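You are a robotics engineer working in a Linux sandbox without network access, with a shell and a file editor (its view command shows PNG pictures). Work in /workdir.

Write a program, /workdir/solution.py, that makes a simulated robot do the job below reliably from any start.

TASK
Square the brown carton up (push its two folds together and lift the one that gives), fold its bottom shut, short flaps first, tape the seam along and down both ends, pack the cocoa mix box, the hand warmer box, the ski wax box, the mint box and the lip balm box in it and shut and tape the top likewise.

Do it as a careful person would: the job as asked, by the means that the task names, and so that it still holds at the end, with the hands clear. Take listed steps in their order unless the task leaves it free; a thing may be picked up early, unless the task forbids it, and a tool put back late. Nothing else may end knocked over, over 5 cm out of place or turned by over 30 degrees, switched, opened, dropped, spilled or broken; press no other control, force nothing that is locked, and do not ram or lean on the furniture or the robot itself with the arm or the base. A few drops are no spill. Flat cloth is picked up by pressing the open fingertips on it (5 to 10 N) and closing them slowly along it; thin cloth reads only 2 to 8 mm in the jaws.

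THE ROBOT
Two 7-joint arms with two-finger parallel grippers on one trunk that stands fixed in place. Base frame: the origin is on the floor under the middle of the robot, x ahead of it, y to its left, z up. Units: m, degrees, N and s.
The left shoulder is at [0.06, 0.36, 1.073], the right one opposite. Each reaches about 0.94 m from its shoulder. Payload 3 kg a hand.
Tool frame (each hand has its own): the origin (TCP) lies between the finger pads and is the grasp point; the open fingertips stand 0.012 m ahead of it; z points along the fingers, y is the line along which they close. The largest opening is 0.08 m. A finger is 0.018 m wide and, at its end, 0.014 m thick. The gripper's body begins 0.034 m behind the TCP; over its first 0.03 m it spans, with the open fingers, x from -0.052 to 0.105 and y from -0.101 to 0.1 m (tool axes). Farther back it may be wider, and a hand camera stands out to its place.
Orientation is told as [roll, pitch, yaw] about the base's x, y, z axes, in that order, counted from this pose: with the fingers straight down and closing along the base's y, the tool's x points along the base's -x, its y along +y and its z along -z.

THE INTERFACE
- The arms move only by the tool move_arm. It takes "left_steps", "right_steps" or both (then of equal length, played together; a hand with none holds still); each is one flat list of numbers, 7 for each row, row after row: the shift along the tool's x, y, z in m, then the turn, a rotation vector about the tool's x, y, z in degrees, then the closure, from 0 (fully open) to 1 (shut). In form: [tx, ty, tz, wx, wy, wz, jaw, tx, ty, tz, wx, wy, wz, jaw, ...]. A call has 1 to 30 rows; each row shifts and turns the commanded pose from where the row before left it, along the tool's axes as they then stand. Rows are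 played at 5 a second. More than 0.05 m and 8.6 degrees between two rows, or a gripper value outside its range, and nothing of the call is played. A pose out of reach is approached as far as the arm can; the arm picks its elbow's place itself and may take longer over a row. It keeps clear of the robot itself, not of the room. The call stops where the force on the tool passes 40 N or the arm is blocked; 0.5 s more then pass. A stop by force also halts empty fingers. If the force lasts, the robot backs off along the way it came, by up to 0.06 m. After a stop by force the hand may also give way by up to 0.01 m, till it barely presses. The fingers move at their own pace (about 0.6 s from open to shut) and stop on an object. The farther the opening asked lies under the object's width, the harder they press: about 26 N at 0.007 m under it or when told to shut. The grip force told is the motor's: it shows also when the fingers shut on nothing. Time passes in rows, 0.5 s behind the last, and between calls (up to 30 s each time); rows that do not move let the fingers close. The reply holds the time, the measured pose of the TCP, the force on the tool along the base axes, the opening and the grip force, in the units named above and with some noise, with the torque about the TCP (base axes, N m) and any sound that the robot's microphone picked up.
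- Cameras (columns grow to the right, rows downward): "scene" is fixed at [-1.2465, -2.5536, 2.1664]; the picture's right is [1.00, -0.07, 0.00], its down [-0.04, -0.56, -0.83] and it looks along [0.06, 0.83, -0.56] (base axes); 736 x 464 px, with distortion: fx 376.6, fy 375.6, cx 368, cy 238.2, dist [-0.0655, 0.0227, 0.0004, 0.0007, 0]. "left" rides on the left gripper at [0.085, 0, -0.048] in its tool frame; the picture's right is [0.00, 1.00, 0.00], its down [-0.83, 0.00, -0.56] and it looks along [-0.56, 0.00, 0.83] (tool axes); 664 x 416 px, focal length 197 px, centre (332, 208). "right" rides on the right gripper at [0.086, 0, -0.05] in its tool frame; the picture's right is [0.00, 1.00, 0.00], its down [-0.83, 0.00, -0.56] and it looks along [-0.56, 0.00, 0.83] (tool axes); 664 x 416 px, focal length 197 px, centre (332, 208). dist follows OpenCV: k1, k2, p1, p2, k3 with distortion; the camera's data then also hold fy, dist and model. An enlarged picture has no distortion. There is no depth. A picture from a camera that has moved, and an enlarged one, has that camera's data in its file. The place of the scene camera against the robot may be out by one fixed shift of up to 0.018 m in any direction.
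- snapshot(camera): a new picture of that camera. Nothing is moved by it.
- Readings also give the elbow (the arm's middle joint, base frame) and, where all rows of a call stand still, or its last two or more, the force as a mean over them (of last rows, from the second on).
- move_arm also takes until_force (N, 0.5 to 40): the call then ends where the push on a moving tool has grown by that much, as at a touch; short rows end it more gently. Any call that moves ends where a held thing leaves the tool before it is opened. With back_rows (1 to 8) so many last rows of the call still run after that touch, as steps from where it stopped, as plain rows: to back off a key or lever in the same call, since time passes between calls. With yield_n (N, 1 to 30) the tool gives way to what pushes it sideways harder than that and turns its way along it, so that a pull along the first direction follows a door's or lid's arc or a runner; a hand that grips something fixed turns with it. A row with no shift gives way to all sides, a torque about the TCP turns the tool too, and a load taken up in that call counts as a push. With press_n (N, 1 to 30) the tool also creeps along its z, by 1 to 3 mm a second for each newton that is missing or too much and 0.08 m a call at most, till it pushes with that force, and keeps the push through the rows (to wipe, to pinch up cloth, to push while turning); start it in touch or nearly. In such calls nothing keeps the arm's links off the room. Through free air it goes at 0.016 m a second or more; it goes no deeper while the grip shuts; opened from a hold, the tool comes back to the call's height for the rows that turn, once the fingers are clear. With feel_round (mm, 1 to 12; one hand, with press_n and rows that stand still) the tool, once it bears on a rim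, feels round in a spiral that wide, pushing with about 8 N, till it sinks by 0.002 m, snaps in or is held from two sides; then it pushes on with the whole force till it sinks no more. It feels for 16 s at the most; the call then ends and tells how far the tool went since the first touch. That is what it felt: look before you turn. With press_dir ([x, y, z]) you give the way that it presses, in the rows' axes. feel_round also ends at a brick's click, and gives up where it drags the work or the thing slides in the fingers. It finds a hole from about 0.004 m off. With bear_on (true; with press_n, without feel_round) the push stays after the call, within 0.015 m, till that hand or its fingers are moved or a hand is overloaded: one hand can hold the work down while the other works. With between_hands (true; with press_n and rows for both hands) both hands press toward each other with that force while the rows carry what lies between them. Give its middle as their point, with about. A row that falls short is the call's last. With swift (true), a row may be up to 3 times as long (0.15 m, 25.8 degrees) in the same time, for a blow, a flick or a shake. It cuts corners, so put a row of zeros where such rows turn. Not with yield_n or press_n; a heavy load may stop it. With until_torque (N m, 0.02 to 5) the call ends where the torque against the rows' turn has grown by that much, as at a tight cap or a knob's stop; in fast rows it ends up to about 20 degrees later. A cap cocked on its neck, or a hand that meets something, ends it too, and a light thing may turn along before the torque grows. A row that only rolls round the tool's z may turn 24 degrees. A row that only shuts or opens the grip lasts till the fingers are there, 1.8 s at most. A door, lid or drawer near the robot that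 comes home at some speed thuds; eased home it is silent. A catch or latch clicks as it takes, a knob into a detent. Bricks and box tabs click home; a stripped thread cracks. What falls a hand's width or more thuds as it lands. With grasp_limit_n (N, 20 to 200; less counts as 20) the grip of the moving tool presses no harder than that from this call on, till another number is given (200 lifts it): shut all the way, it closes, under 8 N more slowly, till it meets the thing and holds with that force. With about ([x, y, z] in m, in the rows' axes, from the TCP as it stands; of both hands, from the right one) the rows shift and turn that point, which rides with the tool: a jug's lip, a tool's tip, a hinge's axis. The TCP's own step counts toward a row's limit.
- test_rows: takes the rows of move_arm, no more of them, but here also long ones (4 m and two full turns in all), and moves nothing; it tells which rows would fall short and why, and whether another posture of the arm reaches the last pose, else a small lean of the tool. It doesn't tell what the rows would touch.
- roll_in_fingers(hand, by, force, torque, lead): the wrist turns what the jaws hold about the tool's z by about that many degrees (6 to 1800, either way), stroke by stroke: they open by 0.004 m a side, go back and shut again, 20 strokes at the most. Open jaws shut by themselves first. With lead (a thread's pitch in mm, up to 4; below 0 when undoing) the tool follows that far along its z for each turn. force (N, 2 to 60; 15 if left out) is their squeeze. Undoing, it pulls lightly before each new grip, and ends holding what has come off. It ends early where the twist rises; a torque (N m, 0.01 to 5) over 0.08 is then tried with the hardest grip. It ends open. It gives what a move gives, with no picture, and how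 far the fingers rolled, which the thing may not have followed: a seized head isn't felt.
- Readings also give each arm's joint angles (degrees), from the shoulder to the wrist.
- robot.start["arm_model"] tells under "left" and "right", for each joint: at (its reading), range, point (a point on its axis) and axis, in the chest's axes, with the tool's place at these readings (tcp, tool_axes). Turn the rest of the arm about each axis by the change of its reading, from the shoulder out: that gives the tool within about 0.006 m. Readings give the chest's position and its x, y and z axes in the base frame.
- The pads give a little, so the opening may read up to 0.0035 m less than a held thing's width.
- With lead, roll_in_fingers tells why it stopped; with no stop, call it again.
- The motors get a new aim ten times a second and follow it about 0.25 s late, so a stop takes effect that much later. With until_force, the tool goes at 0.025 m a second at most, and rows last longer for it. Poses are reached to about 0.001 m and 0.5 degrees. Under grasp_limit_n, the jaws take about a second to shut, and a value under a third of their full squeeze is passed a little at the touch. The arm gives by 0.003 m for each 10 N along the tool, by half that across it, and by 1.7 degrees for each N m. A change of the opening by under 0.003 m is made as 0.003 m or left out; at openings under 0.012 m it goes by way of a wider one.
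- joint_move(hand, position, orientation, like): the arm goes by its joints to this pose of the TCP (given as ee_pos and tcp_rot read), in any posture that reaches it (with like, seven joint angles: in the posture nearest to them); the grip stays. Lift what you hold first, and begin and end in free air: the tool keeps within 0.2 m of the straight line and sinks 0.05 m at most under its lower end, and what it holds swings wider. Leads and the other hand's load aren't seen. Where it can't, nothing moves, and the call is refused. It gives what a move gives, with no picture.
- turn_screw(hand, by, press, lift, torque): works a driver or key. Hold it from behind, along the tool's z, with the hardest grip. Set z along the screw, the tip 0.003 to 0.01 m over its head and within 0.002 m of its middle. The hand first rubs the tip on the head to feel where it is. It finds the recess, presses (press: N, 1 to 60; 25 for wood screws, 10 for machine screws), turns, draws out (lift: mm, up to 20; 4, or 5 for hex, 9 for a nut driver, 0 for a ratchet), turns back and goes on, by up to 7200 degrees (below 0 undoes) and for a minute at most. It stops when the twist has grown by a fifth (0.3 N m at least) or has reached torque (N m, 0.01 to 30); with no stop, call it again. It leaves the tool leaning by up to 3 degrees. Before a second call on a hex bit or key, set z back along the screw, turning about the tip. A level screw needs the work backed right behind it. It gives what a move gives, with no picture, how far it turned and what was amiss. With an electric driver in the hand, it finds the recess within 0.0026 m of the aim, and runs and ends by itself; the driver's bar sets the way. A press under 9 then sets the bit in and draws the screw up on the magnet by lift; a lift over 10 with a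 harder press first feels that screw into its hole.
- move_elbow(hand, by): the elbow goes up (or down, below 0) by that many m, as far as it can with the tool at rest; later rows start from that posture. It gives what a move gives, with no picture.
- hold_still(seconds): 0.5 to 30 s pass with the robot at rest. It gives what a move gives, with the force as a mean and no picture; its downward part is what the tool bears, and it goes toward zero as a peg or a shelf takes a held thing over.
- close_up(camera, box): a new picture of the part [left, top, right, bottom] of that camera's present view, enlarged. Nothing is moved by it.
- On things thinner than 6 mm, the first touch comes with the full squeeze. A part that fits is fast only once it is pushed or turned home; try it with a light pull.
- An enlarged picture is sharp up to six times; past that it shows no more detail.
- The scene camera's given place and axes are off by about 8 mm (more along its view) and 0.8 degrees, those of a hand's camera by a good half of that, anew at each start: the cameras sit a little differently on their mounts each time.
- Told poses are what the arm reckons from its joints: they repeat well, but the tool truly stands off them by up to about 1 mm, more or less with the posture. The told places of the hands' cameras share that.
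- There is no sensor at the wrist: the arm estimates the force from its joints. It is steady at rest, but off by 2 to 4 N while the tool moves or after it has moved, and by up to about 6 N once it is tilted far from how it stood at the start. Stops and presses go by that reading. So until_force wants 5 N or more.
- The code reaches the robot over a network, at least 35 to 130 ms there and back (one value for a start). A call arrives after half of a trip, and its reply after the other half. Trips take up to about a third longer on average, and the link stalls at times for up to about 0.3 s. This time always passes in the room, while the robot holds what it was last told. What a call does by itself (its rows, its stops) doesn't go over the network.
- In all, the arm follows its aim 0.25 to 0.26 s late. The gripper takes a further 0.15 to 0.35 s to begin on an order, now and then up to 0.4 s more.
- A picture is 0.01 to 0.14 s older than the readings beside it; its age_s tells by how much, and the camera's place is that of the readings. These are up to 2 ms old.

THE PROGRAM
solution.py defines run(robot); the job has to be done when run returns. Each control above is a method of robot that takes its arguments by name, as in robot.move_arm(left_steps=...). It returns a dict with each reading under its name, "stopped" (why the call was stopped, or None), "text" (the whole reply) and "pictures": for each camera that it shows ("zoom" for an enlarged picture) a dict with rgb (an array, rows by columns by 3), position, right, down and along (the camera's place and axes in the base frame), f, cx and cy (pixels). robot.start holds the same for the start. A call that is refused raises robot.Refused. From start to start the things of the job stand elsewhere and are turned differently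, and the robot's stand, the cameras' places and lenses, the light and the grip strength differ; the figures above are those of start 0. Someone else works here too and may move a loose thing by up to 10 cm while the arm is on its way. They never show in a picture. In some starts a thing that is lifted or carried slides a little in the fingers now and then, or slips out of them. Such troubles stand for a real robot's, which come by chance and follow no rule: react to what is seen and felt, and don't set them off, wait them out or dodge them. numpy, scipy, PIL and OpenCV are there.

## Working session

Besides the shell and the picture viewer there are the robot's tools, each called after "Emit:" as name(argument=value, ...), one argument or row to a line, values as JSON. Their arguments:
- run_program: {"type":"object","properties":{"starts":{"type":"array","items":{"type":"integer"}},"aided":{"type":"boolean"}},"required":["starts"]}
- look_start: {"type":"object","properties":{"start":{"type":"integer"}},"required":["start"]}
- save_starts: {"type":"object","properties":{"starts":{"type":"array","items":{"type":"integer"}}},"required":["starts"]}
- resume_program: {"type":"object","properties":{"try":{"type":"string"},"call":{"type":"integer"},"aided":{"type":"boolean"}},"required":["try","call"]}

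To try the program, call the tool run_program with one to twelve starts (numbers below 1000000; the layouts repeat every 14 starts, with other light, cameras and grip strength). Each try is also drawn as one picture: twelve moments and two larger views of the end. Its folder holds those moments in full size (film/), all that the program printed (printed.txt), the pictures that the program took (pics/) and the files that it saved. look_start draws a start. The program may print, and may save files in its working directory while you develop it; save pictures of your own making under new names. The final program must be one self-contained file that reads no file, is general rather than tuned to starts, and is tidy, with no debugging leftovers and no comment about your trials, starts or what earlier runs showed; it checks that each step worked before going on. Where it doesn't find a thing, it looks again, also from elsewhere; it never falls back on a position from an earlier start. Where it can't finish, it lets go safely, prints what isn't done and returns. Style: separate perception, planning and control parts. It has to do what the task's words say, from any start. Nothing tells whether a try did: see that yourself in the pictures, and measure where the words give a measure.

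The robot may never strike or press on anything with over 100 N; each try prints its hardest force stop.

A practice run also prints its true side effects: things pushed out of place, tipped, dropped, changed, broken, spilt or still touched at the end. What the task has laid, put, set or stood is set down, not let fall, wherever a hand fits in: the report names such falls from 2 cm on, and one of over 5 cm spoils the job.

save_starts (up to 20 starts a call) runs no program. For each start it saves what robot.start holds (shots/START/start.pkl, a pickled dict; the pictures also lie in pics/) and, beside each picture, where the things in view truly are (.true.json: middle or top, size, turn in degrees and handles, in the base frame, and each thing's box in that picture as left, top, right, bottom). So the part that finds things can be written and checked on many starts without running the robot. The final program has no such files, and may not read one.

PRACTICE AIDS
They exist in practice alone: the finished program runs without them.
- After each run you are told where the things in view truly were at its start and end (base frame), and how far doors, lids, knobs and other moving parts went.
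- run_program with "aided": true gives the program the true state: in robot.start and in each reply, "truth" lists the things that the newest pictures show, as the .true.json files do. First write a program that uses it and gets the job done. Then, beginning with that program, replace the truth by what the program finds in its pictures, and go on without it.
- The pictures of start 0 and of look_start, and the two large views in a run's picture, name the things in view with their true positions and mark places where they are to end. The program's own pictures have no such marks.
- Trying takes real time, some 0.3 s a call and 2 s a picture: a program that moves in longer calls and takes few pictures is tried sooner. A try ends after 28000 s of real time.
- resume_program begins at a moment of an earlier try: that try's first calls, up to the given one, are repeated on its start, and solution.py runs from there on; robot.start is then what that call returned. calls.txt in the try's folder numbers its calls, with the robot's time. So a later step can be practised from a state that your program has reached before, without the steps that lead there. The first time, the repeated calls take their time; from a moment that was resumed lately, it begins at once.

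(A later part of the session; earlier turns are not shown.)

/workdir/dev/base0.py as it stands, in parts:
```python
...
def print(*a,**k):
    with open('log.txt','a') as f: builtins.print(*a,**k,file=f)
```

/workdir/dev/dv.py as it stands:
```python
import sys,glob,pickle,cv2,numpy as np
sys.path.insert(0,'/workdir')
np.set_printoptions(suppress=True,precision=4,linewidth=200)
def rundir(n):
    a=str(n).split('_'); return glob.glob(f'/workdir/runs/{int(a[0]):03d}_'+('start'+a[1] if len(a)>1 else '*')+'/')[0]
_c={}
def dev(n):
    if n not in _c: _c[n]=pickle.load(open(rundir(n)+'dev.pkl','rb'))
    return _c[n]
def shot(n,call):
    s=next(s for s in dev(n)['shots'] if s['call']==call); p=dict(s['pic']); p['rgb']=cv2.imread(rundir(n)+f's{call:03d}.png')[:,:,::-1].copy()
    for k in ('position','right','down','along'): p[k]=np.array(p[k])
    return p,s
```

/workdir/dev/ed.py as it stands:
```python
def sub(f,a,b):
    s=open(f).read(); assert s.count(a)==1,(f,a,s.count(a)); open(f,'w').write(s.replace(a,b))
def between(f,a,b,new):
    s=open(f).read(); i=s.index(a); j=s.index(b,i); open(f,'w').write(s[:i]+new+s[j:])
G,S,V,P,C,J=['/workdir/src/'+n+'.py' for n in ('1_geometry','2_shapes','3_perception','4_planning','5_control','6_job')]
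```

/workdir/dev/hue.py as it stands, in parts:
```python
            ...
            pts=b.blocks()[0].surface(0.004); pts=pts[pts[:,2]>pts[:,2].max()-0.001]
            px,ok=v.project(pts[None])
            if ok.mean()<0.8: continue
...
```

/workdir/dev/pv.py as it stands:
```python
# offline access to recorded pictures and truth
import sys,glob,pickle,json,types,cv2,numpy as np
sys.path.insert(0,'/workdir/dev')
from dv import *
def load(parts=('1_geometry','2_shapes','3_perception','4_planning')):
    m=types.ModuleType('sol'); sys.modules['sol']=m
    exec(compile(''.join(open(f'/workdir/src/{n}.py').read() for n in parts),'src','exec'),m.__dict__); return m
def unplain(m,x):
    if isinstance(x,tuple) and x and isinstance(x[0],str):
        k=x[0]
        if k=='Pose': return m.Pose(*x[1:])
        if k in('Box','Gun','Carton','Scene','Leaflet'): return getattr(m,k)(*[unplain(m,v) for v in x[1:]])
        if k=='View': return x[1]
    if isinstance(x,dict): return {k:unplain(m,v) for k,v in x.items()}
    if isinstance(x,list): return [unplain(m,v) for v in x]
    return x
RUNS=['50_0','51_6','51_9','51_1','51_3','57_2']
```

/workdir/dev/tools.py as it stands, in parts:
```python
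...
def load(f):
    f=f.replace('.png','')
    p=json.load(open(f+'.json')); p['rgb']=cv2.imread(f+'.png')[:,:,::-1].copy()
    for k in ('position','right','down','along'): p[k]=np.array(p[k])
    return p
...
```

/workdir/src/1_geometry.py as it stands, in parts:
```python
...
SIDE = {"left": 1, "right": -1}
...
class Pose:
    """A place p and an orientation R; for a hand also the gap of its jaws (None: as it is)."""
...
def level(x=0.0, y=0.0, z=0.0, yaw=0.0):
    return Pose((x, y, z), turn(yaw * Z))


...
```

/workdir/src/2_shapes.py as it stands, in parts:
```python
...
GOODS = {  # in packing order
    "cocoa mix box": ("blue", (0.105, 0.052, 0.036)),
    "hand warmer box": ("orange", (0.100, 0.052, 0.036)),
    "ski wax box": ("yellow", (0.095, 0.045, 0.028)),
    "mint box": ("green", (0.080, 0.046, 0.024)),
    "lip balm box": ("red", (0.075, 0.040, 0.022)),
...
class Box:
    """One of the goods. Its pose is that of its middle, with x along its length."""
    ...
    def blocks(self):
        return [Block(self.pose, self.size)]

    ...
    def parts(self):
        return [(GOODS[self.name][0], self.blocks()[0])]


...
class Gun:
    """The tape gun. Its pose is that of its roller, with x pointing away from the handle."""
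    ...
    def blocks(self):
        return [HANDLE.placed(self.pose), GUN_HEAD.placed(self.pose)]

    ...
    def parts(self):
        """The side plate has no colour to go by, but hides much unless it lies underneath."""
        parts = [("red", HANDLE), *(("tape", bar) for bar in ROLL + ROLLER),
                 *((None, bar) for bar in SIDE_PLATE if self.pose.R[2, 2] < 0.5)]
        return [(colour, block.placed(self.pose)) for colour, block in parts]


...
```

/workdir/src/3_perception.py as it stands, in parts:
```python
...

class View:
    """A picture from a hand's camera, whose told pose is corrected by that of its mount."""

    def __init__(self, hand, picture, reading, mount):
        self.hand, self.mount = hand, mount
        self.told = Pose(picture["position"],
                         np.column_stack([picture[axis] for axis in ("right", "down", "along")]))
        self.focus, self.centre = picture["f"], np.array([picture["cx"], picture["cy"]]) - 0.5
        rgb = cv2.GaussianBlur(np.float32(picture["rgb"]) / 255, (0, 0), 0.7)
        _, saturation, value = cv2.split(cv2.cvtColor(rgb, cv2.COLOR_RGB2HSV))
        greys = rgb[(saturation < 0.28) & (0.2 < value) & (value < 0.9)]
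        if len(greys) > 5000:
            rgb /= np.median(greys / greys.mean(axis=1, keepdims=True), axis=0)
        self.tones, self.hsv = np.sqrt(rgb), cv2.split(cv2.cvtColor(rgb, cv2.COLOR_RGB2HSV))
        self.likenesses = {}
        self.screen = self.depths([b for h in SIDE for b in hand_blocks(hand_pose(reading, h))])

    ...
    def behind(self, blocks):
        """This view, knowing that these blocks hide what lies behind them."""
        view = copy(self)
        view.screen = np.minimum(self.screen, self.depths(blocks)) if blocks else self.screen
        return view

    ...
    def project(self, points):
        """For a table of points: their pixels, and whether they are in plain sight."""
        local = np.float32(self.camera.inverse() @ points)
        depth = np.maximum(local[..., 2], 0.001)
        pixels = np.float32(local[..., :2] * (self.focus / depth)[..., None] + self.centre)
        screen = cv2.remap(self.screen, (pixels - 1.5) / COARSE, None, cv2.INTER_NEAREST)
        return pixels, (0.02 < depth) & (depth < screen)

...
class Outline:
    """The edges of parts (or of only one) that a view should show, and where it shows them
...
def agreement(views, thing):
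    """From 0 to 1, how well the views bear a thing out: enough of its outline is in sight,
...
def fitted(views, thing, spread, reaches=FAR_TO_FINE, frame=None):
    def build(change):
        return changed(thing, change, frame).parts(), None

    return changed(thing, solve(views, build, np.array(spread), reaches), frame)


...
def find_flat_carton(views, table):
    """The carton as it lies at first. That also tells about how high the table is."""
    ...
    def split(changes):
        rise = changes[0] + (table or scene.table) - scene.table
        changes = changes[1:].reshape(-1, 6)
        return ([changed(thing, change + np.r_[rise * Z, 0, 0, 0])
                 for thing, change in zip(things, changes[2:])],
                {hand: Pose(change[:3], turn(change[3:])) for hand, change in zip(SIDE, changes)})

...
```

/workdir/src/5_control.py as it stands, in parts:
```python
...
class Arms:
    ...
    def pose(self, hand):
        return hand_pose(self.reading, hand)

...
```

```bash
cd /workdir/dev; python3 - <<'E'
s=open('hue.py').read()
s=s.replace("px,ok=v.project(pts[None])","px,ok=v.behind(a[1].blocks(without=[t.name])).project(pts[None])")
open('hue.py','w').write(s)
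E
python3 hue.py; cat > /tmp/hs.py <<'E'
import pickle,numpy as np,cv2,sys
R=pickle.load(open('/tmp/hue.pkl','rb'))
def hsv(c): return cv2.cvtColor(np.float32(c)[None],cv2.COLOR_RGB2HSV)[0]
for name,f in (('raw',lambda x:x),('x+.3x^8',lambda x:x+0.3*x**8),('x+.5x^8',lambda x:x+0.5*x**8),('x+.5x^12',lambda x:x+0.5*x**12),('x+.7x^12',lambda x:x+0.7*x**12),('x+.7x^16',lambda x:x+0.7*x**16)):
  for col in ('orange','yellow'):
    A=np.array([r[3:] for r in R if r[0]==col]); mx=A[:,3:].max(1); print(name,col,len(A)); H=hsv(f(A[:,3:]/255)); out=''
    for lo,hi in ((0,190),(190,215),(215,230),(230,242),(242,250),(250,256)):
        s=(mx>=lo)&(mx<hi)
        if s.sum(): out+=f"  {lo}:{np.percentile(H[s,0],[2,50,98]).round().astype(int)}s{np.percentile(H[s,1]*100,[5,50]).round().astype(int)}"
    print(out)
E
python3 /tmp/hs.py; cat r.py
```

```text
raw orange 343
  0:[15 17 21]s[74 84]  190:[17 20 25]s[48 82]  215:[18 23 30]s[31 73]  230:[19 25 30]s[50 72]  242:[20 26 32]s[56 72]  250:[20 28 34]s[58 72]
raw yellow 358
  0:[37 48 52]s[71 85]  190:[43 50 56]s[50 79]  215:[45 52 56]s[40 71]  230:[44 52 55]s[41 71]  242:[49 53 55]s[57 70]  250:[45 56 60]s[47 67]
x+.3x^8 orange 343
  0:[15 17 21]s[75 84]  190:[16 19 23]s[52 83]  215:[14 20 25]s[38 76]  230:[14 21 24]s[57 76]  242:[15 20 23]s[65 78]  250:[15 21 25]s[67 78]
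x+.3x^8 yellow 358
  0:[37 47 51]s[72 85]  190:[40 48 55]s[52 80]  215:[41 48 55]s[46 74]  230:[38 47 51]s[49 75]  242:[43 47 51]s[65 75]  250:[37 52 59]s[59 75]
x+.5x^8 orange 343
  0:[14 17 20]s[75 85]  190:[15 18 22]s[55 84]  215:[13 18 23]s[42 77]  230:[13 18 22]s[60 78]  242:[13 17 20]s[69 80]  250:[14 18 22]s[71 81]
x+.5x^8 yellow 358
  0:[37 46 50]s[73 86]  190:[39 46 54]s[53 81]  215:[38 46 54]s[49 76]  230:[36 45 49]s[54 78]  242:[40 45 49]s[69 78]  250:[34 50 59]s[64 78]
x+.5x^12 orange 343
  0:[15 17 21]s[74 84]  190:[16 19 24]s[52 83]  215:[13 20 25]s[38 76]  230:[13 20 23]s[58 77]  242:[14 18 20]s[68 79]  250:[12 18 21]s[70 81]
x+.5x^12 yellow 358
  0:[37 47 51]s[72 85]  190:[40 48 54]s[51 80]  215:[40 47 54]s[45 74]  230:[36 44 48]s[51 76]  242:[37 42 47]s[68 77]  250:[30 47 59]s[64 77]
x+.7x^12 orange 343
  0:[15 17 21]s[74 84]  190:[15 19 23]s[53 83]  215:[12 19 24]s[41 77]  230:[12 18 21]s[60 78]  242:[13 16 18]s[71 81]  250:[11 16 19]s[73 83]
x+.7x^12 yellow 358
  0:[37 47 51]s[72 85]  190:[39 47 54]s[51 80]  215:[38 46 53]s[47 75]  230:[33 42 47]s[54 78]  242:[35 40 45]s[71 79]  250:[28 46 58]s[68 80]
x+.7x^16 orange 343
  0:[15 17 21]s[74 84]  190:[16 19 24]s[51 82]  215:[13 20 26]s[37 75]  230:[13 19 23]s[57 77]  242:[13 17 19]s[70 80]  250:[11 16 19]s[73 82]
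x+.7x^16 yellow 358
  0:[37 48 52]s[71 85]  190:[41 48 54]s[50 80]  215:[40 47 54]s[44 74]  230:[34 43 47]s[51 76]  242:[34 39 44]s[69 78]  250:[24 43 58]s[68 80]
# batch replay (new format): r.py kind[,kind] run ... ; prints those that are off
from q import *
def fix(c): return c and replace(c,flaps=np.r_[c.flaps[:4],90.0*(c.flaps[4:]>45)]) if c.stance=='standing' else c
if __name__=='__main__':
    kinds=sys.argv[1].split(','); T=0; n=bad=0; ags=[]
    for r in sys.argv[2:]:
        r,_,rng=r.partition(':'); lo,hi=map(int,rng.split('-')) if rng else (0,9999); held=None
        for k,calls,a,o,t,mo in ncases(r):
            if k=='held' and o is not None: v=nview(r,calls[-1],mo); hh='right' if isinstance(o,Gun) else v.hand; held=hh,replace(o,pose=hand_pose(v.shot['reading'],hh).inverse()@o.pose)
            if k not in kinds or not lo<=calls[-1]<=hi: continue
            V=[nview(r,c,mo) for c in calls]
            if k!='held' and held and 0.015<V[-1].shot['reading'][held[0]+'_grip_width']<0.056 and V[-1].shot['reading'][held[0]+'_grasp_force']>10:
                V=[v.behind([b.placed(hand_pose(v.shot['reading'],held[0])) for b in held[1].blocks()]) for v in V]
            if k in('carton','there'): a[0].carton=fix(a[0].carton); a[0].instead=[fix(c) for c in a[0].instead]
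            t0=time.process_time(); f=globals()[FIND[k]](V,*a); dt=time.process_time()-t0; T+=dt; n+=1
            if k=='there':
                if not f: print(r,calls,'not there'); bad+=1
                continue
            S=next((x for x in a if isinstance(x,Scene)),None)
            ag=f and agreement([v.behind(S.blocks(without=[f.name])) for v in V] if S else V,f); ags.append(ag or 0)
            off=f is None or (t is not None and (f.pose.apart(t.pose)[0]>0.004 or (k=='carton' and np.abs(f.flaps-t.flaps)[:4].max()>10)))
            if off or dt>4 or os.environ.get('ALL'): bad+=off; print(r,calls[-2:],len(calls),k,t and err(f,t),f and f'ag{ag:.2f}',f'{dt:.1f}s',f and k=='carton' and np.round(f.flaps[:4]),flush=True)
    print(n,'cases',bad,'off',f'{T:.0f}s','ag',np.sort(ags).round(2)[:12])
```

```bash
cd /workdir; head -12 dev/pt.py | cut -c1-200; grep -n "hsv" src/*.py; ls runs | grep -E "^0(7|8)" | tr '\n' ' '
```

```text
# perception test helpers
from pv import *
import time
m=load(); globals().update({k:v for k,v in m.__dict__.items() if not k.startswith('__')})
MOUNTS={r:{h:Pose(*p) for h,p in v.items()} for r,v in pickle.load(open('/workdir/dev/mounts.pkl','rb')).items()}
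def view(r,call,mounts=None):
    p,s=shot(r,call); v=View(s['hand'],p,s['reading'],(mounts or MOUNTS.get(r) or {}).get(s['hand'],Pose())); v.rgb=p['rgb']; v.call=call; return v
def cases(r):
    for k,v,a,o,t in dev(r)['cases']: yield k,unplain(m,v),unplain(m,a),unplain(m,o),t
def err(a,b,period=180):
    if a is None: return 'NONE'
    d=(a.pose.p-b.pose.p)*1000; s=f"{d[0]:.1f},{d[1]:.1f},{d[2]:.1f} yaw{nearest(a.pose.yaw-b.pose.yaw,0,period):.1f}"
src/3_perception.py:31:        self.tones, self.hsv = np.sqrt(rgb), cv2.split(cv2.cvtColor(rgb, cv2.COLOR_RGB2HSV))
src/3_perception.py:56:            (hue, saturation, value), (middle, half, least) = self.hsv, COLOURS[colour]
070_start13 070_start14 070_start20 070_start21 070_start23 070_start26 071_start13 071_start4 072_start13 073_start13 074_start13 075_start15 075_start16 075_start17 075_start18 075_start19 075_start20 076_start17 077_start22 077_start24 077_start25 077_start27 077_start28 077_start35 078_start29 078_start30 078_start32 078_start33 078_start34 078_start37 078_start40 078_start41 079_start30 080_start30 081_start30 082_start30 
```

```bash
cd /workdir; grep -n "def load" -A8 dev/pv.py | cut -c1-200; cp -r src bak/src_15b; cd dev
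(python3 r.py box,gun,carton,held,there 70_13 70_23 75_15 75_18 75_19 77_24 77_27 78_29 78_32 82_30 > /tmp/before.txt 2>&1 &) ; sleep 8
cat > /tmp/e.py <<'E'
import sys; sys.path.insert(0,'/workdir/dev')
from ed import *
between(V,'        if len(greys) > 5000:\n','        self.likenesses = {}\n',
'''        light = rgb + 0.4 * rgb ** 8  # cameras flatten highlights, which shifts their hues
        if len(greys) > 5000:
            cast = np.median(greys / greys.mean(axis=1, keepdims=True), axis=0)
            rgb, light = rgb / cast, light / cast
        self.tones, self.hsv = np.sqrt(rgb), hsv_of(light)[:1] + hsv_of(rgb)[1:]
''')
sub(V,'cv2.split(cv2.cvtColor(rgb, cv2.COLOR_RGB2HSV))\n        greys','hsv_of(rgb)\n        greys')
sub(V,'class View:','''def hsv_of(rgb):
    return cv2.split(cv2.cvtColor(rgb, cv2.COLOR_RGB2HSV))


class View:''')
E
python3 /tmp/e.py; timeout 560 python3 r.py box,gun,carton,held,there 70_13 70_23 75_15 75_18 75_19 77_24 77_27 78_29 78_32 82_30 > /tmp/after.txt 2>&1; wc -l /tmp/before.txt /tmp/after.txt
```

```text
5:def load(parts=('1_geometry','2_shapes','3_perception','4_planning')):
6-    m=types.ModuleType('sol'); sys.modules['sol']=m
7-    exec(compile(''.join(open(f'/workdir/src/{n}.py').read() for n in parts),'src','exec'),m.__dict__); return m
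8-def unplain(m,x):
9-    if isinstance(x,tuple) and x and isinstance(x[0],str):
10-        k=x[0]
11-        if k=='Pose': return m.Pose(*x[1:])
12-        if k in('Box','Gun','Carton','Scene','Leaflet'): return getattr(m,k)(*[unplain(m,v) for v in x[1:]])
13-        if k=='View': return x[1]
   91 /tmp/before.txt
   81 /tmp/after.txt
  172 total
```

```bash
sleep 20; tail -1 /tmp/before.txt; tail -1 /tmp/after.txt; python3 - <<'E'
import re
def rd(f):
    D={}
    for l in open(f):
        m=re.match(r'(\S+ \[.*?\])(.*)',l)
        if m: D.setdefault(m[1],[]).append(m[2].strip()[:70])
    return D
A,B=rd('/tmp/before.txt'),rd('/tmp/after.txt')
for k in sorted(set(A)|set(B)):
    if len(A.get(k,[]))!=len(B.get(k,[])): print(k,A.get(k),'=>',B.get(k))
E
echo; grep -v "^78_\(29\|32\)" /tmp/after.txt | cut -c1-130 | head -40
```

```text
78_32 [254, 255] 2 box NONE None 1.1s None
78_29 [310] 1 gun 7.2,2.3,0.3 yaw0.4 ag0.75 0.0s False
75_18 [98, 99] None => ['2 carton 1.4,1.4,0.0 yaw-0.0 skew-0.4 fl[0, 3, 1, 0] ag0.67 8.0s [-70.']
77_24 [387, 388] ['2 carton -0.2,0.1,0.0 yaw-0.5 skew-0.2 fl[1, -1, 1, -19] ag0.82 1.0s ['] => None
77_24 [405, 406] ['2 carton -0.5,0.5,0.0 yaw-0.5 skew0.2 fl[1, -2, 0, -20] ag0.82 1.0s [3'] => None
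78_29 [11, 12] ['8 box -7.1,-12.5,3.8 yaw-23.1 ag0.73 3.8s False', '8 box 2.6,2.2,0.9 yaw-2.3 ag0.81 4.2s False'] => ['8 box -7.1,-12.5,3.8 yaw-23.1 ag0.73 3.9s False']
78_29 [249, 250] ['2 gun 6.4,-1.4,0.3 yaw-0.2 ag0.89 0.1s False', '2 box NONE None 0.9s None', '2 box NONE None 1.0s None'] => ['2 gun 5.9,-2.1,0.3 yaw-0.3 ag0.94 0.1s False', '2 box -5.2,2.7,0.3 yaw2.2 ag0.89 0.0s False']
78_29 [252, 253] ['2 box 124.9,-758.8,27.2 yaw-64.9 ag0.81 1.3s False'] => None
78_29 [275, 276] ['2 gun NONE None 5.9s None', '2 box NONE None 0.8s None'] => ['2 gun 1.8,-4.0,0.3 yaw-0.8 ag0.68 5.7s False']
78_29 [281, 282] ['2 box NONE None 1.3s None'] => None
78_29 [284, 285] ['4 box NONE None 1.7s None'] => None
78_29 [287, 288] ['6 box NONE None 2.2s None'] => None
78_29 [290, 291] ['8 box NONE None 3.0s None'] => None
78_29 [293] None => ['1 gun 3.9,1.1,0.3 yaw-0.1 ag0.80 0.0s False']
78_29 [324, 325] ['2 gun NONE None 5.8s None', '2 box NONE None 0.7s None'] => None
78_29 [330, 331] ['2 box NONE None 1.3s None'] => None
78_29 [333, 334] ['4 box NONE None 1.6s None'] => None
78_29 [336, 337] ['6 box NONE None 2.0s None'] => None
78_29 [339, 340] ['8 box NONE None 2.8s None'] => None
78_29 [344] ['1 gun 4.6,3.1,0.3 yaw0.5 ag0.75 0.0s False'] => None
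78_29 [365, 366] ['2 gun 4.3,-2.6,0.3 yaw-0.2 ag0.74 5.4s False', '2 box NONE None 0.8s None', '2 box NONE None 1.0s None'] => None
78_29 [368, 369] ['2 box NONE None 1.3s None'] => None
78_29 [371, 372] ['4 box NONE None 1.8s None'] => None
78_29 [374, 375] ['6 box NONE None 2.1s None'] => None
78_29 [377, 378] ['8 box NONE None 2.6s None'] => None
78_29 [380, 381] ['2 box -17.4,42.9,9.3 yaw21.9 ag0.58 1.1s False'] => None
78_29 [384] ['1 gun -3.4,6.4,-12.7 yaw-2.3 ag0.82 0.1s False'] => None
78_29 [394, 395] ['2 gun 4.3,-2.5,0.3 yaw0.3 ag0.70 0.1s False', '2 box NONE None 0.7s None', '2 box NONE None 1.1s None'] => None
78_29 [397, 398] ['2 box NONE None 1.1s None'] => None
78_29 [400, 401] ['4 box NONE None 1.7s None'] => None
78_29 [403, 404] ['6 box NONE None 2.0s None'] => None
78_29 [406, 407] ['8 box NONE None 2.7s None'] => None
78_29 [409, 410] ['2 box NONE None 1.1s None'] => None
78_29 [412, 413] ['4 box NONE None 2.1s None'] => None
78_29 [415, 416] ['6 box NONE None 3.0s None'] => None
78_29 [418, 419] ['8 box -14.9,35.0,8.4 yaw12.6 ag0.62 3.4s False'] => None
78_29 [422] ['1 gun -4.1,3.5,0.3 yaw-2.2 ag0.80 0.0s False'] => None
78_29 [426] ['1 gun -2.8,3.1,0.3 yaw-1.5 ag0.86 0.0s False'] => None
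78_29 [430] ['1 gun -2.8,3.1,0.3 yaw-1.4 ag0.84 0.0s False'] => None
78_29 [437, 438] ['2 carton 1.4,-0.3,0.0 yaw-0.2 skew0.2 fl[-1, -6, -10, -9] ag0.77 0.2s '] => None
78_29 [440, 441] ['2 gun 6.3,-3.0,0.3 yaw0.7 ag0.66 0.1s False', '2 box NONE None 0.8s None', '2 box NONE None 0.9s None'] => None
78_29 [443, 444] ['2 box 86.7,-695.1,32.3 yaw-83.0 ag0.52 1.2s False'] => None
78_29 [446, 447] ['2 box NONE None 1.1s None'] => None
78_29 [449, 450] ['4 box NONE None 2.0s None'] => None
78_29 [452, 453] ['6 box NONE None 3.2s None'] => None
78_29 [455, 456] ['8 box -13.9,36.3,14.1 yaw6.1 ag0.57 3.9s False'] => None
78_29 [469, 470] ['2 gun 8.2,-3.2,0.3 yaw0.9 ag0.80 0.1s False', '2 box NONE None 0.8s None', '2 box NONE None 1.1s None'] => None
78_29 [472, 473] ['2 box NONE None 1.2s None'] => None
78_29 [475, 476] ['4 box NONE None 1.9s None'] => None
78_29 [478, 479] ['6 box NONE None 2.1s None'] => None
78_29 [481, 482] ['8 box NONE None 2.8s None'] => None
78_29 [484, 485] ['2 box NONE None 1.3s None'] => None
78_29 [487, 488] ['4 box NONE None 2.3s None'] => None
78_29 [490, 491] ['6 box NONE None 3.1s None'] => None
78_29 [493, 494] ['8 box -15.3,32.6,9.3 yaw7.6 ag0.52 4.0s False'] => None
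78_29 [507, 508] ['2 box NONE None 0.8s None', '2 box NONE None 1.1s None'] => None
78_29 [510, 511] ['2 box 150.4,-700.4,32.3 yaw-83.0 ag0.71 1.2s False'] => None
78_29 [513, 514] ['2 box NONE None 1.1s None'] => None
78_29 [516, 517] ['4 box NONE None 2.1s None'] => None
78_29 [519, 520] ['6 box NONE None 3.2s None'] => None
78_29 [522, 523] ['8 box NONE None 3.8s None'] => None
78_29 [526] ['1 gun NONE None 2.7s None'] => None
78_29 [531] ['1 gun NONE None 2.5s None'] => None
78_29 [536] ['1 gun NONE None 2.8s None'] => None
78_29 [541] ['1 gun NONE None 2.8s None'] => None
78_29 [546] ['1 gun 1.6,-0.5,3.7 yaw1.1 ag0.75 0.1s False'] => None
78_29 [553, 554] ['2 box NONE None 0.8s None', '2 box NONE None 1.1s None'] => None
78_29 [556, 557] ['2 box 145.4,-696.8,32.3 yaw-83.0 ag0.71 1.2s False'] => None
78_29 [559, 560] ['2 box NONE None 1.2s None'] => None
78_29 [562, 563] ['4 box NONE None 2.2s None'] => None
78_29 [565, 566] ['6 box NONE None 3.0s None'] => None
78_29 [568, 569] ['8 box NONE None 3.4s None'] => None
78_29 [572] ['1 gun 1.6,-1.2,4.8 yaw1.1 ag0.70 0.1s False'] => None
78_29 [582, 583] ['2 box NONE None 0.7s None', '2 box NONE None 1.0s None'] => None
78_29 [585, 586] ['2 box NONE None 1.0s None'] => None
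78_29 [588, 589] ['4 box NONE None 1.7s None'] => None
78_29 [591, 592] ['6 box NONE None 2.1s None'] => None
78_29 [594, 595] ['8 box NONE None 2.7s None'] => None
78_29 [597, 598] ['2 box NONE None 1.2s None'] => None
78_29 [600, 601] ['4 box NONE None 2.2s None'] => None
78_29 [603, 604] ['6 box NONE None 3.1s None'] => None
78_29 [606, 607] ['8 box NONE None 3.9s None'] => None
78_29 [610] ['1 gun NONE None 2.7s None'] => None
78_29 [615] ['1 gun 0.7,-1.6,5.8 yaw1.4 ag0.71 0.1s False'] => None
78_29 [619] ['1 gun NONE None 2.7s None'] => None
78_32 [140] ['1 gun 6.2,-0.6,0.0 yaw0.1 ag0.81 0.0s False'] => None
78_32 [193] ['1 gun 4.5,1.2,0.0 yaw0.3 ag0.83 0.0s False'] => None
78_32 [211] ['1 gun 4.8,1.6,0.0 yaw0.4 ag0.83 0.0s False'] => None
78_32 [232, 233] ['2 box NONE None 0.9s None'] => None
78_32 [251, 252] ['2 box NONE None 1.0s None'] => None
78_32 [254, 255] ['2 box NONE None 1.1s None'] => None
78_32 [26] ['1 held 0.3,-3.9,0.8 yaw0.0 ag0.97 0.0s False'] => None

70_13 [97] 1 gun 4.6,3.9,-0.1 yaw0.6 ag0.81 0.0s False
70_13 [152] 1 gun 5.0,2.4,-0.1 yaw0.1 ag0.81 0.0s False
70_13 [270] 1 held 1.1,0.5,4.7 yaw0.1 ag0.87 0.1s False
70_13 [316] 1 gun 4.4,2.2,-0.1 yaw0.1 ag0.84 0.0s False
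70_13 [368] 1 gun 4.0,2.9,-0.1 yaw0.2 ag0.82 0.0s False
70_23 [162] 1 gun 2.6,3.2,0.0 yaw0.5 ag0.80 0.0s False
70_23 [304] 1 box -4.6,-0.7,0.0 yaw0.5 ag0.90 0.0s False
75_15 [11, 12] 8 box 0.5,-0.6,-2.7 yaw0.1 ag0.85 4.3s False
75_15 [349] not there
75_18 [72, 73] 2 carton 1.0,2.1,0.0 yaw0.1 skew-0.1 fl[0, -1, 0, 0] ag0.67 7.1s [ 1. -1. -0.  0.]
75_18 [98, 99] 2 carton 1.4,1.4,0.0 yaw-0.0 skew-0.4 fl[0, 3, 1, 0] ag0.67 8.0s [-70. -76.  62.  61.]
75_18 [140] 1 gun 5.1,1.1,-0.1 yaw0.2 ag0.81 0.0s False
75_18 [152] 1 held 2.1,3.7,1.7 yaw-0.0 ag0.77 0.0s False
75_18 [195] 1 gun 5.3,-0.7,-0.1 yaw-0.2 ag0.80 0.0s False
75_18 [292] 1 box -2.7,0.1,10.9 yaw-0.6 ag0.77 0.7s False
75_18 [370, 371] 2 carton -0.2,3.0,0.0 yaw-0.3 skew-0.4 fl[41, -1, -3, -7] ag0.81 0.6s [80. 37. 83. 79.]
75_18 [381] 1 gun 5.5,-0.6,-0.1 yaw-0.4 ag0.80 0.0s False
75_18 [433] 1 gun 5.9,0.8,-0.1 yaw0.2 ag0.80 0.0s False
75_19 [278] 1 box -5.0,-2.1,0.0 yaw-0.2 ag0.96 0.0s False
77_24 [118, 119] 2 carton 1.2,0.4,0.0 yaw-0.3 skew0.0 fl[0, -1, 2, -14] ag0.84 1.1s [40. 39. 88. 73.]
77_24 [121, 122] 2 gun None ag0.83 5.7s False
77_24 [166, 167] 2 gun 0.2,1.7,0.0 yaw0.1 ag0.86 4.6s False
77_24 [183] 1 gun 3.3,2.4,0.0 yaw0.2 ag0.79 0.0s False
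77_24 [219, 220] 2 gun -2.9,-0.1,1.0 yaw-0.2 ag0.72 5.1s False
77_24 [288, 289] 2 gun -4.4,2.0,1.0 yaw-0.6 ag0.78 5.6s False
77_24 [301, 302] 2 box -4.3,-0.0,0.0 yaw-10.0 ag0.89 0.0s False
77_24 [304] 1 gun -2.0,5.3,1.0 yaw-0.6 ag0.91 0.0s False
77_24 [318, 319] 2 box -4.2,-0.0,0.0 yaw-9.7 ag0.94 0.0s False
77_24 [358, 359] 2 gun -1.8,-51.0,-16.0 yaw0.1 ag0.81 6.4s False
77_24 [361, 362] 2 gun None ag0.72 6.4s False
77_24 [364, 365] 4 gun -3.5,-52.6,-16.0 yaw0.5 ag0.75 11.7s False
77_24 [367, 368] 6 gun -13.6,-51.8,-16.0 yaw0.6 ag0.82 13.7s False
77_24 [370, 371] 8 gun -13.6,-51.3,-16.0 yaw0.5 ag0.82 14.9s False
77_24 [373] 1 gun NONE None 3.4s None
77_24 [375, 376] 2 gun None ag0.73 6.4s False
77_24 [378, 379] 4 gun -13.2,-51.5,-16.0 yaw0.4 ag0.78 11.6s False
77_24 [381, 382] 6 gun -14.0,-51.5,-16.0 yaw0.5 ag0.81 12.3s False
77_24 [384, 385] 8 gun -13.9,-51.4,-16.0 yaw0.5 ag0.82 13.7s False
77_24 [390, 391] 2 gun -1.0,-49.8,-16.0 yaw-0.3 ag0.77 5.8s False
77_24 [393, 394] 2 gun None ag0.76 6.0s False
```

```bash
cd /workdir/dev; pgrep -f r.py; tail -1 /tmp/before.txt | cut -c1-150; (python3 r.py box,gun,carton,held,there 78_29:310-700 > /tmp/after2.txt 2>&1 &); timeout 500 python3 r.py box,gun,carton,held,there 82_30 78_32:0-300 > /tmp/after3.txt 2>&1; echo; tail -1 /tmp/after3.txt; grep -c . /tmp/after2.txt; grep "NONE" /tmp/after2.txt /tmp/after3.txt | cut -c1-80 | head -30
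```

```text
1031 cases 225 off 734s ag [0. 0. 0. 0. 0. 0. 0. 0. 0. 0. 0. 0.]

107 cases 11 off 22s ag [0.   0.   0.   0.71 0.72 0.72 0.72 0.72 0.73 0.73 0.74 0.76]
11
/tmp/after2.txt:78_29 [324, 325] 2 gun NONE None 5.2s None
/tmp/after2.txt:78_29 [365, 366] 2 box NONE None 1.1s None
/tmp/after2.txt:78_29 [394, 395] 2 box NONE None 1.1s None
/tmp/after2.txt:78_29 [409, 410] 2 box NONE None 1.5s None
/tmp/after2.txt:78_29 [412, 413] 4 box NONE None 2.2s None
/tmp/after3.txt:78_32 [251, 252] 2 box NONE None 1.0s None
/tmp/after3.txt:78_32 [254, 255] 2 box NONE None 1.5s None
/tmp/after3.txt:78_32 [257, 258] 4 box NONE None 2.1s None
```

Emit:
save_starts(
  starts=[1000,1001,1002,1003,1004,1005,1006,1007,1008,1009,1010,1011,1012,1013,1014,1015,1016,1017,1018,1019],
)

```text
shots/1000: start.pkl, pics/000_scene.true.json, pics/000_right.true.json, pics/000_left.true.json
shots/1001: start.pkl, pics/000_scene.true.json, pics/000_right.true.json, pics/000_left.true.json
shots/1002: start.pkl, pics/000_scene.true.json, pics/000_right.true.json, pics/000_left.true.json
shots/1003: start.pkl, pics/000_scene.true.json, pics/000_right.true.json, pics/000_left.true.json
shots/1004: start.pkl, pics/000_scene.true.json, pics/000_right.true.json, pics/000_left.true.json
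shots/1005: start.pkl, pics/000_scene.true.json, pics/000_right.true.json, pics/000_left.true.json
shots/1006: start.pkl, pics/000_scene.true.json, pics/000_right.true.json, pics/000_left.true.json
shots/1007: start.pkl, pics/000_scene.true.json, pics/000_right.true.json, pics/000_left.true.json
shots/1008: start.pkl, pics/000_scene.true.json, pics/000_right.true.json, pics/000_left.true.json
shots/1009: start.pkl, pics/000_scene.true.json, pics/000_right.true.json, pics/000_left.true.json
shots/1010: start.pkl, pics/000_scene.true.json, pics/000_right.true.json, pics/000_left.true.json
shots/1011: start.pkl, pics/000_scene.true.json, pics/000_right.true.json, pics/000_left.true.json
shots/1012: start.pkl, pics/000_scene.true.json, pics/000_right.true.json, pics/000_left.true.json
shots/1013: start.pkl, pics/000_scene.true.json, pics/000_right.true.json, pics/000_left.true.json
shots/1014: start.pkl, pics/000_scene.true.json, pics/000_right.true.json, pics/000_left.true.json
shots/1015: start.pkl, pics/000_scene.true.json, pics/000_right.true.json, pics/000_left.true.json
shots/1016: start.pkl, pics/000_scene.true.json, pics/000_right.true.json, pics/000_left.true.json
shots/1017: start.pkl, pics/000_scene.true.json, pics/000_right.true.json, pics/000_left.true.json
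shots/1018: start.pkl, pics/000_scene.true.json, pics/000_right.true.json, pics/000_left.true.json
shots/1019: start.pkl, pics/000_scene.true.json, pics/000_right.true.json, pics/000_left.true.json
```

Emit:
save_starts(
  starts=[1020,1021,1022,1023,1024,1025,1026,1027,1028,1029,1030,1031,1032,1033,1034,1035,1036,1037,1038,1039],
)

```text
shots/1020: start.pkl, pics/000_scene.true.json, pics/000_right.true.json, pics/000_left.true.json
shots/1021: start.pkl, pics/000_scene.true.json, pics/000_right.true.json, pics/000_left.true.json
shots/1022: start.pkl, pics/000_scene.true.json, pics/000_right.true.json, pics/000_left.true.json
shots/1023: start.pkl, pics/000_scene.true.json, pics/000_right.true.json, pics/000_left.true.json
shots/1024: start.pkl, pics/000_scene.true.json, pics/000_right.true.json, pics/000_left.true.json
shots/1025: start.pkl, pics/000_scene.true.json, pics/000_right.true.json, pics/000_left.true.json
shots/1026: start.pkl, pics/000_scene.true.json, pics/000_right.true.json, pics/000_left.true.json
shots/1027: start.pkl, pics/000_scene.true.json, pics/000_right.true.json, pics/000_left.true.json
shots/1028: start.pkl, pics/000_scene.true.json, pics/000_right.true.json, pics/000_left.true.json
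shots/1029: start.pkl, pics/000_scene.true.json, pics/000_right.true.json, pics/000_left.true.json
shots/1030: start.pkl, pics/000_scene.true.json, pics/000_right.true.json, pics/000_left.true.json
shots/1031: start.pkl, pics/000_scene.true.json, pics/000_right.true.json, pics/000_left.true.json
shots/1032: start.pkl, pics/000_scene.true.json, pics/000_right.true.json, pics/000_left.true.json
shots/1033: start.pkl, pics/000_scene.true.json, pics/000_right.true.json, pics/000_left.true.json
shots/1034: start.pkl, pics/000_scene.true.json, pics/000_right.true.json, pics/000_left.true.json
shots/1035: start.pkl, pics/000_scene.true.json, pics/000_right.true.json, pics/000_left.true.json
shots/1036: start.pkl, pics/000_scene.true.json, pics/000_right.true.json, pics/000_left.true.json
shots/1037: start.pkl, pics/000_scene.true.json, pics/000_right.true.json, pics/000_left.true.json
shots/1038: start.pkl, pics/000_scene.true.json, pics/000_right.true.json, pics/000_left.true.json
shots/1039: start.pkl, pics/000_scene.true.json, pics/000_right.true.json, pics/000_left.true.json
```

Emit:
save_starts(
  starts=[1040,1041,1042,1043,1044,1045,1046,1047,1048,1049,1050,1051,1052,1053,1054,1055,1056,1057,1058,1059],
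)

```text
shots/1040: start.pkl, pics/000_scene.true.json, pics/000_right.true.json, pics/000_left.true.json
shots/1041: start.pkl, pics/000_scene.true.json, pics/000_right.true.json, pics/000_left.true.json
shots/1042: start.pkl, pics/000_scene.true.json, pics/000_right.true.json, pics/000_left.true.json
shots/1043: start.pkl, pics/000_scene.true.json, pics/000_right.true.json, pics/000_left.true.json
shots/1044: start.pkl, pics/000_scene.true.json, pics/000_right.true.json, pics/000_left.true.json
shots/1045: start.pkl, pics/000_scene.true.json, pics/000_right.true.json, pics/000_left.true.json
shots/1046: start.pkl, pics/000_scene.true.json, pics/000_right.true.json, pics/000_left.true.json
shots/1047: start.pkl, pics/000_scene.true.json, pics/000_right.true.json, pics/000_left.true.json
shots/1048: start.pkl, pics/000_scene.true.json, pics/000_right.true.json, pics/000_left.true.json
shots/1049: start.pkl, pics/000_scene.true.json, pics/000_right.true.json, pics/000_left.true.json
shots/1050: start.pkl, pics/000_scene.true.json, pics/000_right.true.json, pics/000_left.true.json
shots/1051: start.pkl, pics/000_scene.true.json, pics/000_right.true.json, pics/000_left.true.json
shots/1052: start.pkl, pics/000_scene.true.json, pics/000_right.true.json, pics/000_left.true.json
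shots/1053: start.pkl, pics/000_scene.true.json, pics/000_right.true.json, pics/000_left.true.json
shots/1054: start.pkl, pics/000_scene.true.json, pics/000_right.true.json, pics/000_left.true.json
shots/1055: start.pkl, pics/000_scene.true.json, pics/000_right.true.json, pics/000_left.true.json
shots/1056: start.pkl, pics/000_scene.true.json, pics/000_right.true.json, pics/000_left.true.json
shots/1057: start.pkl, pics/000_scene.true.json, pics/000_right.true.json, pics/000_left.true.json
shots/1058: start.pkl, pics/000_scene.true.json, pics/000_right.true.json, pics/000_left.true.json
shots/1059: start.pkl, pics/000_scene.true.json, pics/000_right.true.json, pics/000_left.true.json
```

```bash
cd /workdir; ls shots/1000 shots/1000/pics; python3 -c "
import json;d=json.load(open('shots/1000/pics/000_left.true.json'));print(str(d)[:900])"; sed -n '/^def likely_places/,/^def find_box/p' src/3_perception.py
```

```text
shots/1000:
pics
start.pkl

shots/1000/pics:
000_left.json
000_left.png
000_left.true.json
000_right.json
000_right.png
000_right.true.json
000_scene.json
000_scene.png
000_scene.true.json
{'time_s': 0.0, 'things': [{'name': 'cocoa mix box', 'centre': [0.863, 0.242, 0.758], 'size': [0.105, 0.052, 0.036], 'yaw': 4.0, 'tilt': 0, 'foot_top_z': [0.74, 0.776], 'box': [292, 268, 316, 302]}, {'name': 'brown carton inside', 'top': [0.669, 0.093, 0.818], 'size': [0.208, 0.138], 'yaw': -106.0}, {'name': 'hand warmer box', 'centre': [0.724, 0.287, 0.758], 'size': [0.1, 0.052, 0.036], 'yaw': 5.0, 'tilt': 0, 'foot_top_z': [0.74, 0.776], 'box': [305, 231, 332, 271]}, {'name': 'ski wax box', 'centre': [0.594, 0.288, 0.754], 'size': [0.095, 0.045, 0.028], 'yaw': 97.0, 'tilt': 0, 'foot_top_z': [0.74, 0.768], 'box': [293, 191, 342, 220]}, {'name': 'mint box', 'centre': [0.751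, -0.291, 0.752], 'size': [0.08, 0.046, 0.024], 'yaw': 48.0, 'tilt': 0, 'foot_top_z': [0.74, 0.764], 'box': [66, 239, 116, 269]}, {'name': 'lip balm box', 'centre': [0.892, -0.193, 0.751], 'size': [0.075, 0.04, 0.022], 
def likely_places(views, thing, yaws, count=3):
    """A thing, moved to those places on the table and turned by those yaws at which it covers
    most of its colours. The places lie apart from each other."""
    grid = np.meshgrid(np.arange(0.5, 1.02, 0.012), np.arange(-0.7, 0.55, 0.012), 0)
    places = np.stack(grid, axis=-1).reshape(-1, 3)
    base = np.mean([block.pose.p for block in thing.blocks()], axis=0) * (1, 1, 0)
    scores = np.zeros((len(yaws), len(places)))
    for colour in {colour for colour, _ in thing.parts() if colour}:
        inner = np.vstack([block.pose @ (CUBE * block.size * share) for share in (0.4, 0.9)
                           for own, block in thing.parts() if own == colour])
        inner = inner[np.random.default_rng(0).permutation(len(inner))[:32]] - base
        for (row, yaw), view in product(enumerate(yaws), views):
            likeness = view.shows(colour, places[:, None] + inner @ turn(yaw * Z).T)
            scores[row] += np.maximum(likeness, 0.3 * likeness).mean(axis=1)
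    for _ in range(count):
        row, column = np.unravel_index(scores.argmax(), scores.shape)
        if scores[row, column] > 0.1:
            yield changed(thing, np.r_[places[column] - base, yaws[row] * Z], Pose(base))
        scores[:, np.linalg.norm(places - places[column], axis=1) < 0.04] = 0


# ---- Finding things: each finder gives None if the views do not show the thing ----

ON_TABLE = (0.03, 0.03, 0, 0, 0, 15)  # spreads: shifts along and turns about x, y, z
ANYHOW = (0.02, 0.02, 0.012, 8, 8, 15)
ON_MOUNT = (0.004, 0.004, 0.008, 0.5, 0.5, 0.5)


def find_flat_carton(views, table):
    """The carton as it lies at first. That also tells about how high the table is."""
    guesses = (Carton(level(z=table + rise), "flat", FLAT_SKEW) for rise in (0, -0.04, 0.04))
    return best_of(views, (fitted(views, guess, (0.03, 0.03, 0.03, 0, 0, 15), (0.05, *FAR_TO_FINE))
                           for at_height in guesses
                           for guess in likely_places(views, at_height, range(-45, 46, 9), 1)),
                   0.4, 0.25)


def calibrated(views, scene, table=None):
    """The scene and the cameras' mounts that fit all views, with the table's height if felt."""
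    things = [thing for thing in (scene.carton, scene.gun, *scene.loose.values()) if thing]

    def split(changes):
        rise = changes[0] + (table or scene.table) - scene.table
        changes = changes[1:].reshape(-1, 6)
        return ([changed(thing, change + np.r_[rise * Z, 0, 0, 0])
                 for thing, change in zip(things, changes[2:])],
                {hand: Pose(change[:3], turn(change[3:])) for hand, change in zip(SIDE, changes)})

    def build(changes):
        found, mounts = split(changes)
        return [part for thing in found for part in thing.parts()], mounts

    spread = np.r_[0 if table else 0.02, ON_MOUNT * 2, ON_TABLE * len(things)]
    found, mounts = split(solve(views, build, spread, (*FAR_TO_FINE, 0.005)))
    found = {thing.name: thing for thing in found}
    carton = found.pop(Carton.name)
    return Scene(carton.pose.p[2], carton, found.pop(Gun.name, None), found), mounts


def find_leaflet(views, table):
    """Its foot is the line behind which the table's grey turns to white."""
    grid = np.stack([*np.mgrid[-0.2:0.2:0.003, -0.6:0.6:0.01]], axis=-1) @ (X, Y)
    options = [(0.3, None)]
    for yaw in range(-25, 26):
        frame, lighter, seen = level(0.95, 0, table, yaw), 0, 0.5
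        for view in views:
            tones, in_sight = map(np.array, zip(*(view.tones_at(frame @ (grid + shift * X))
                                                  for shift in (-0.006, 0.006))))
            is_grey = (in_sight & (np.ptp(tones, axis=-1) < 0.08)).all(axis=0)
            lighter += is_grey * np.clip((tones[1] - tones[0]).mean(axis=-1) / 0.15, 0, 1)
            seen += is_grey
        scores = cv2.blur(lighter / seen, (int(LEAFLET.size[1] / 0.01) - 1, 1))
        foot = grid.reshape(-1, 3)[scores.argmax()]
        options.append((scores.max(), Leaflet(frame @ Pose(foot))))
    return max(options, key=itemgetter(0))[1]


def find_gun(views, scene):
    """Where it was; else anywhere on the table, in any stance; else on something."""
    views = [view.behind(scene.carton.blocks()) for view in views]
    stances = [stance + scene.table * Z for stance in GUN_STANCES]

    def anyhow(gun, reaches):
        return fitted(views, gun, (0.02, 0.02, 0.012, 15, 8, 15), reaches,
                      gun.pose @ Pose(ROLL[0].pose.p))

    def as_before():
        old = scene.gun.pose
        stance = max(stances, key=lambda stance: stance.R[2] @ old.R[2])
        yield fitted(views, Gun(level(*old.p[:2], 0, old.yaw) @ stance), ON_TABLE)
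        yield anyhow(scene.gun, FAR_TO_FINE[1:])

    def elsewhere():
        places = []
        for stance in stances:
            for place in likely_places(views[-4:], Gun(stance), range(0, 360, 12)):
                places.append(place)
                yield fitted(views, place, ON_TABLE)
        for place, rise in product(places[:6], (0.005, 0.03)):
            yield anyhow(Gun(place.pose + rise * Z), (0.03, *FAR_TO_FINE))

    return ((scene.gun and best_of(views, as_before(), 0.7, 0.7))
            or best_of(views, elsewhere(), 0.88 if scene.gun else 0.7))


def resting(box, height):
    """A box let down or raised to a height, and laid level on its lowest face."""
    stance = max(QUARTER_TURNS, key=lambda frame: frame[2] @ box.pose.R[2])
    lie = level(*box.pose.p[:2], height + np.abs(stance[2]) @ box.size / 2,
                bearing(box.pose.R @ stance[0]))
    return Box(box.name, lie @ Pose(R=stance))


def find_box(views, name, scene):
```

```bash
cd /workdir/dev; cat > st.py <<'E'
# finders on saved starts
from pt import *
import json,glob
def start(n):
    S=pickle.load(open(f'/workdir/shots/{n}/start.pkl','rb')); V=[]
    for h in SIDE:
        v=View(h,S['pictures'][h],S,Pose()); v.rgb=S['pictures'][h]['rgb']; v.call=n; V.append(v)
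    T={t['name']:t for h in('scene','left','right') for t in json.load(open(f'/workdir/shots/{n}/pics/000_{h}.true.json'))['things']}
    return V,T
if __name__=='__main__':
  for n in range(int(sys.argv[1]),int(sys.argv[2])):
    V,T=start(n); out=f"{n} v{'/'.join('%.0f'%np.percentile(v.rgb[150:300,200:460].max(2),70) for v in V)} "
    c=find_flat_carton(V,0.75); out+=f"C{agreement(V,c)*100:.0f}/{c.pose.p[2]*1000:.0f} " if c else 'C NONE '
    g=T['red tape gun']; gun=Gun(level(*g['centre'],g['yaw'])@Pose((-0.1415,-0.0505,0)))
    for t in (gun,*(Box(k,level(*T[k]['centre'],T[k]['yaw'])) for k in GOODS)):
        v=[V[int(t.pose.p[1]<0)]]; f=fitted(v,t,(0.02,0.02,0.006,0,0,5)); O=Outline(v[0],f.parts(),0.006)
        a=agreement(v,f); col=(O.inside>-0.1).mean() if len(O.inside) else 0
        out+=f" {t.name[:3]}{a*100:3.0f}/{col*100:3.0f}{'!' if a<0.75 and len(O.inside)>0.5*O.whole else ' '}"
    print(out,flush=True)
E
python3 st.py 1000 1030 > /tmp/s1.txt & python3 st.py 1030 1060 > /tmp/s2.txt; wait; cat /tmp/s1.txt /tmp/s2.txt | grep '!\|NONE'; cat /tmp/s1.txt /tmp/s2.txt | awk '{print $3}' | sort | head -5 | tr '\n' ' '
```

```text
1000 v235/162 C87/737  tap  0/  0! coc 98/ 94  han 98/ 89  ski 98/ 89  min 95/ 89  lip 89/ 73 
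1001 v198/206 C87/743  tap  0/  0! coc 96/ 77  han 98/ 87  ski 98/100  min 97/ 91  lip 97/ 89 
1030 v156/156 C62/740  tap  0/  2! coc 98/ 78  han 98/ 96  ski 98/100  min 96/ 89  lip 97/ 97 
1031 v151/163 C78/737  tap  0/  0! coc 97/ 99  han 98/ 97  ski 98/100  min 93/ 89  lip 97/ 98 
1032 v153/174 C65/740  tap  0/  0! coc 97/ 86  han 98/ 97  ski 98/100  min 97/ 86  lip 97/ 86 
1033 v148/142 C67/740  tap  0/  0! coc 96/ 98  han 98/ 89  ski 98/100  min 95/ 86  lip 97/ 79 
C62/740 C65/740 C67/740 C78/737 C87/737 Traceback (most recent call last):
  File "/workdir/dev/st.py", line 14, in <module>
    g=T['red tape gun']; gun=Gun(level(*g['centre'],g['yaw'])@Pose((-0.1415,-0.0505,0)))
      ~^^^^^^^^^^^^^^^^
KeyError: 'red tape gun'
Traceback (most recent call last):
  File "/workdir/dev/st.py", line 14, in <module>
    g=T['red tape gun']; gun=Gun(level(*g['centre'],g['yaw'])@Pose((-0.1415,-0.0505,0)))
      ~^^^^^^^^^^^^^^^^
KeyError: 'red tape gun'
```

```bash
cd /workdir/dev; python3 - <<'E'
s=open('st.py').read()
s=s.replace("g=T['red tape gun']; gun=Gun(level(*g['centre'],g['yaw'])@Pose((-0.1415,-0.0505,0)))","g=T.get('red tape gun'); gun=[Gun(level(*g['centre'],g['yaw'])@Pose((0.1415,-0.0505,0)))] if g else []")
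s=s.replace("(gun,*(Box(k,level(*T[k]['centre'],T[k]['yaw'])) for k in GOODS))","(*gun,*(Box(k,level(*T[k]['centre'],T[k]['yaw'])) for k in GOODS if k in T))")
open('st.py','w').write(s)
E
python3 st.py 1000 1030 > /tmp/s1.txt & python3 st.py 1030 1060 > /tmp/s2.txt; wait; cat /tmp/s1.txt /tmp/s2.txt | grep '!\|NONE' | head -30; cat /tmp/s1.txt /tmp/s2.txt | awk '{print $3,$1}' | sort | head -5 | tr '\n' ' ';  cat /tmp/s1.txt /tmp/s2.txt | awk '{print $2,$1}' | tr -d v | awk -F'[/ ]' '{print $1,$3"l"; print $2,$3"r"}' | sort -n | sed -n '1,6p;114,120p' | tr '\n' ';'
```

```text
1027 v159/203 C73/731  coc 98/ 96  han 98/ 98  ski 98/100  min 65/ 59! lip 93/ 83 
1028 v97/98 C79/739  tap 91/ 98  coc 86/ 78  han 93/ 90  ski 98/100  min 97/ 93  lip 69/ 85!
1046 v222/224 C67/740  coc 69/ 68! han 39/ 40! ski 98/100  min 54/ 57! lip 89/ 68 
1057 v137/125 C93/736  tap 94/ 99  coc 71/ 64! han 97/ 87  ski 98/100  min 95/ 82  lip 96/ 83 
C51/738 1029 C53/738 1059 C59/735 1019 C62/740 1030 C62/741 1017 97 1028l;98 1005r;98 1028r;121 1044l;121 1044r;125 1012l;212 1024r;217 1054l;222 1013r;222 1046l;224 1046r;235 1000l;250 1022r;
```

```bash
cd /workdir/dev; python3 - <<'E'
import cv2,numpy as np
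ims=[]
for n,h in ((1027,'right'),(1028,'right'),(1046,'left'),(1046,'right'),(1057,'left'),(1022,'right')):
    im=cv2.imread(f'../shots/{n}/pics/000_{h}.png')[130:350,160:500][::-1,::-1]; im=cv2.resize(im,None,fx=1.5,fy=1.5,interpolation=cv2.INTER_CUBIC); cv2.putText(im,f'{n}{h}',(5,15),0,0.5,(0,255,255)); ims.append(im)
cv2.imwrite('../v/c.png',np.vstack([np.hstack(ims[:3]),np.hstack(ims[3:])]))
E
```

```text
(no output)
```

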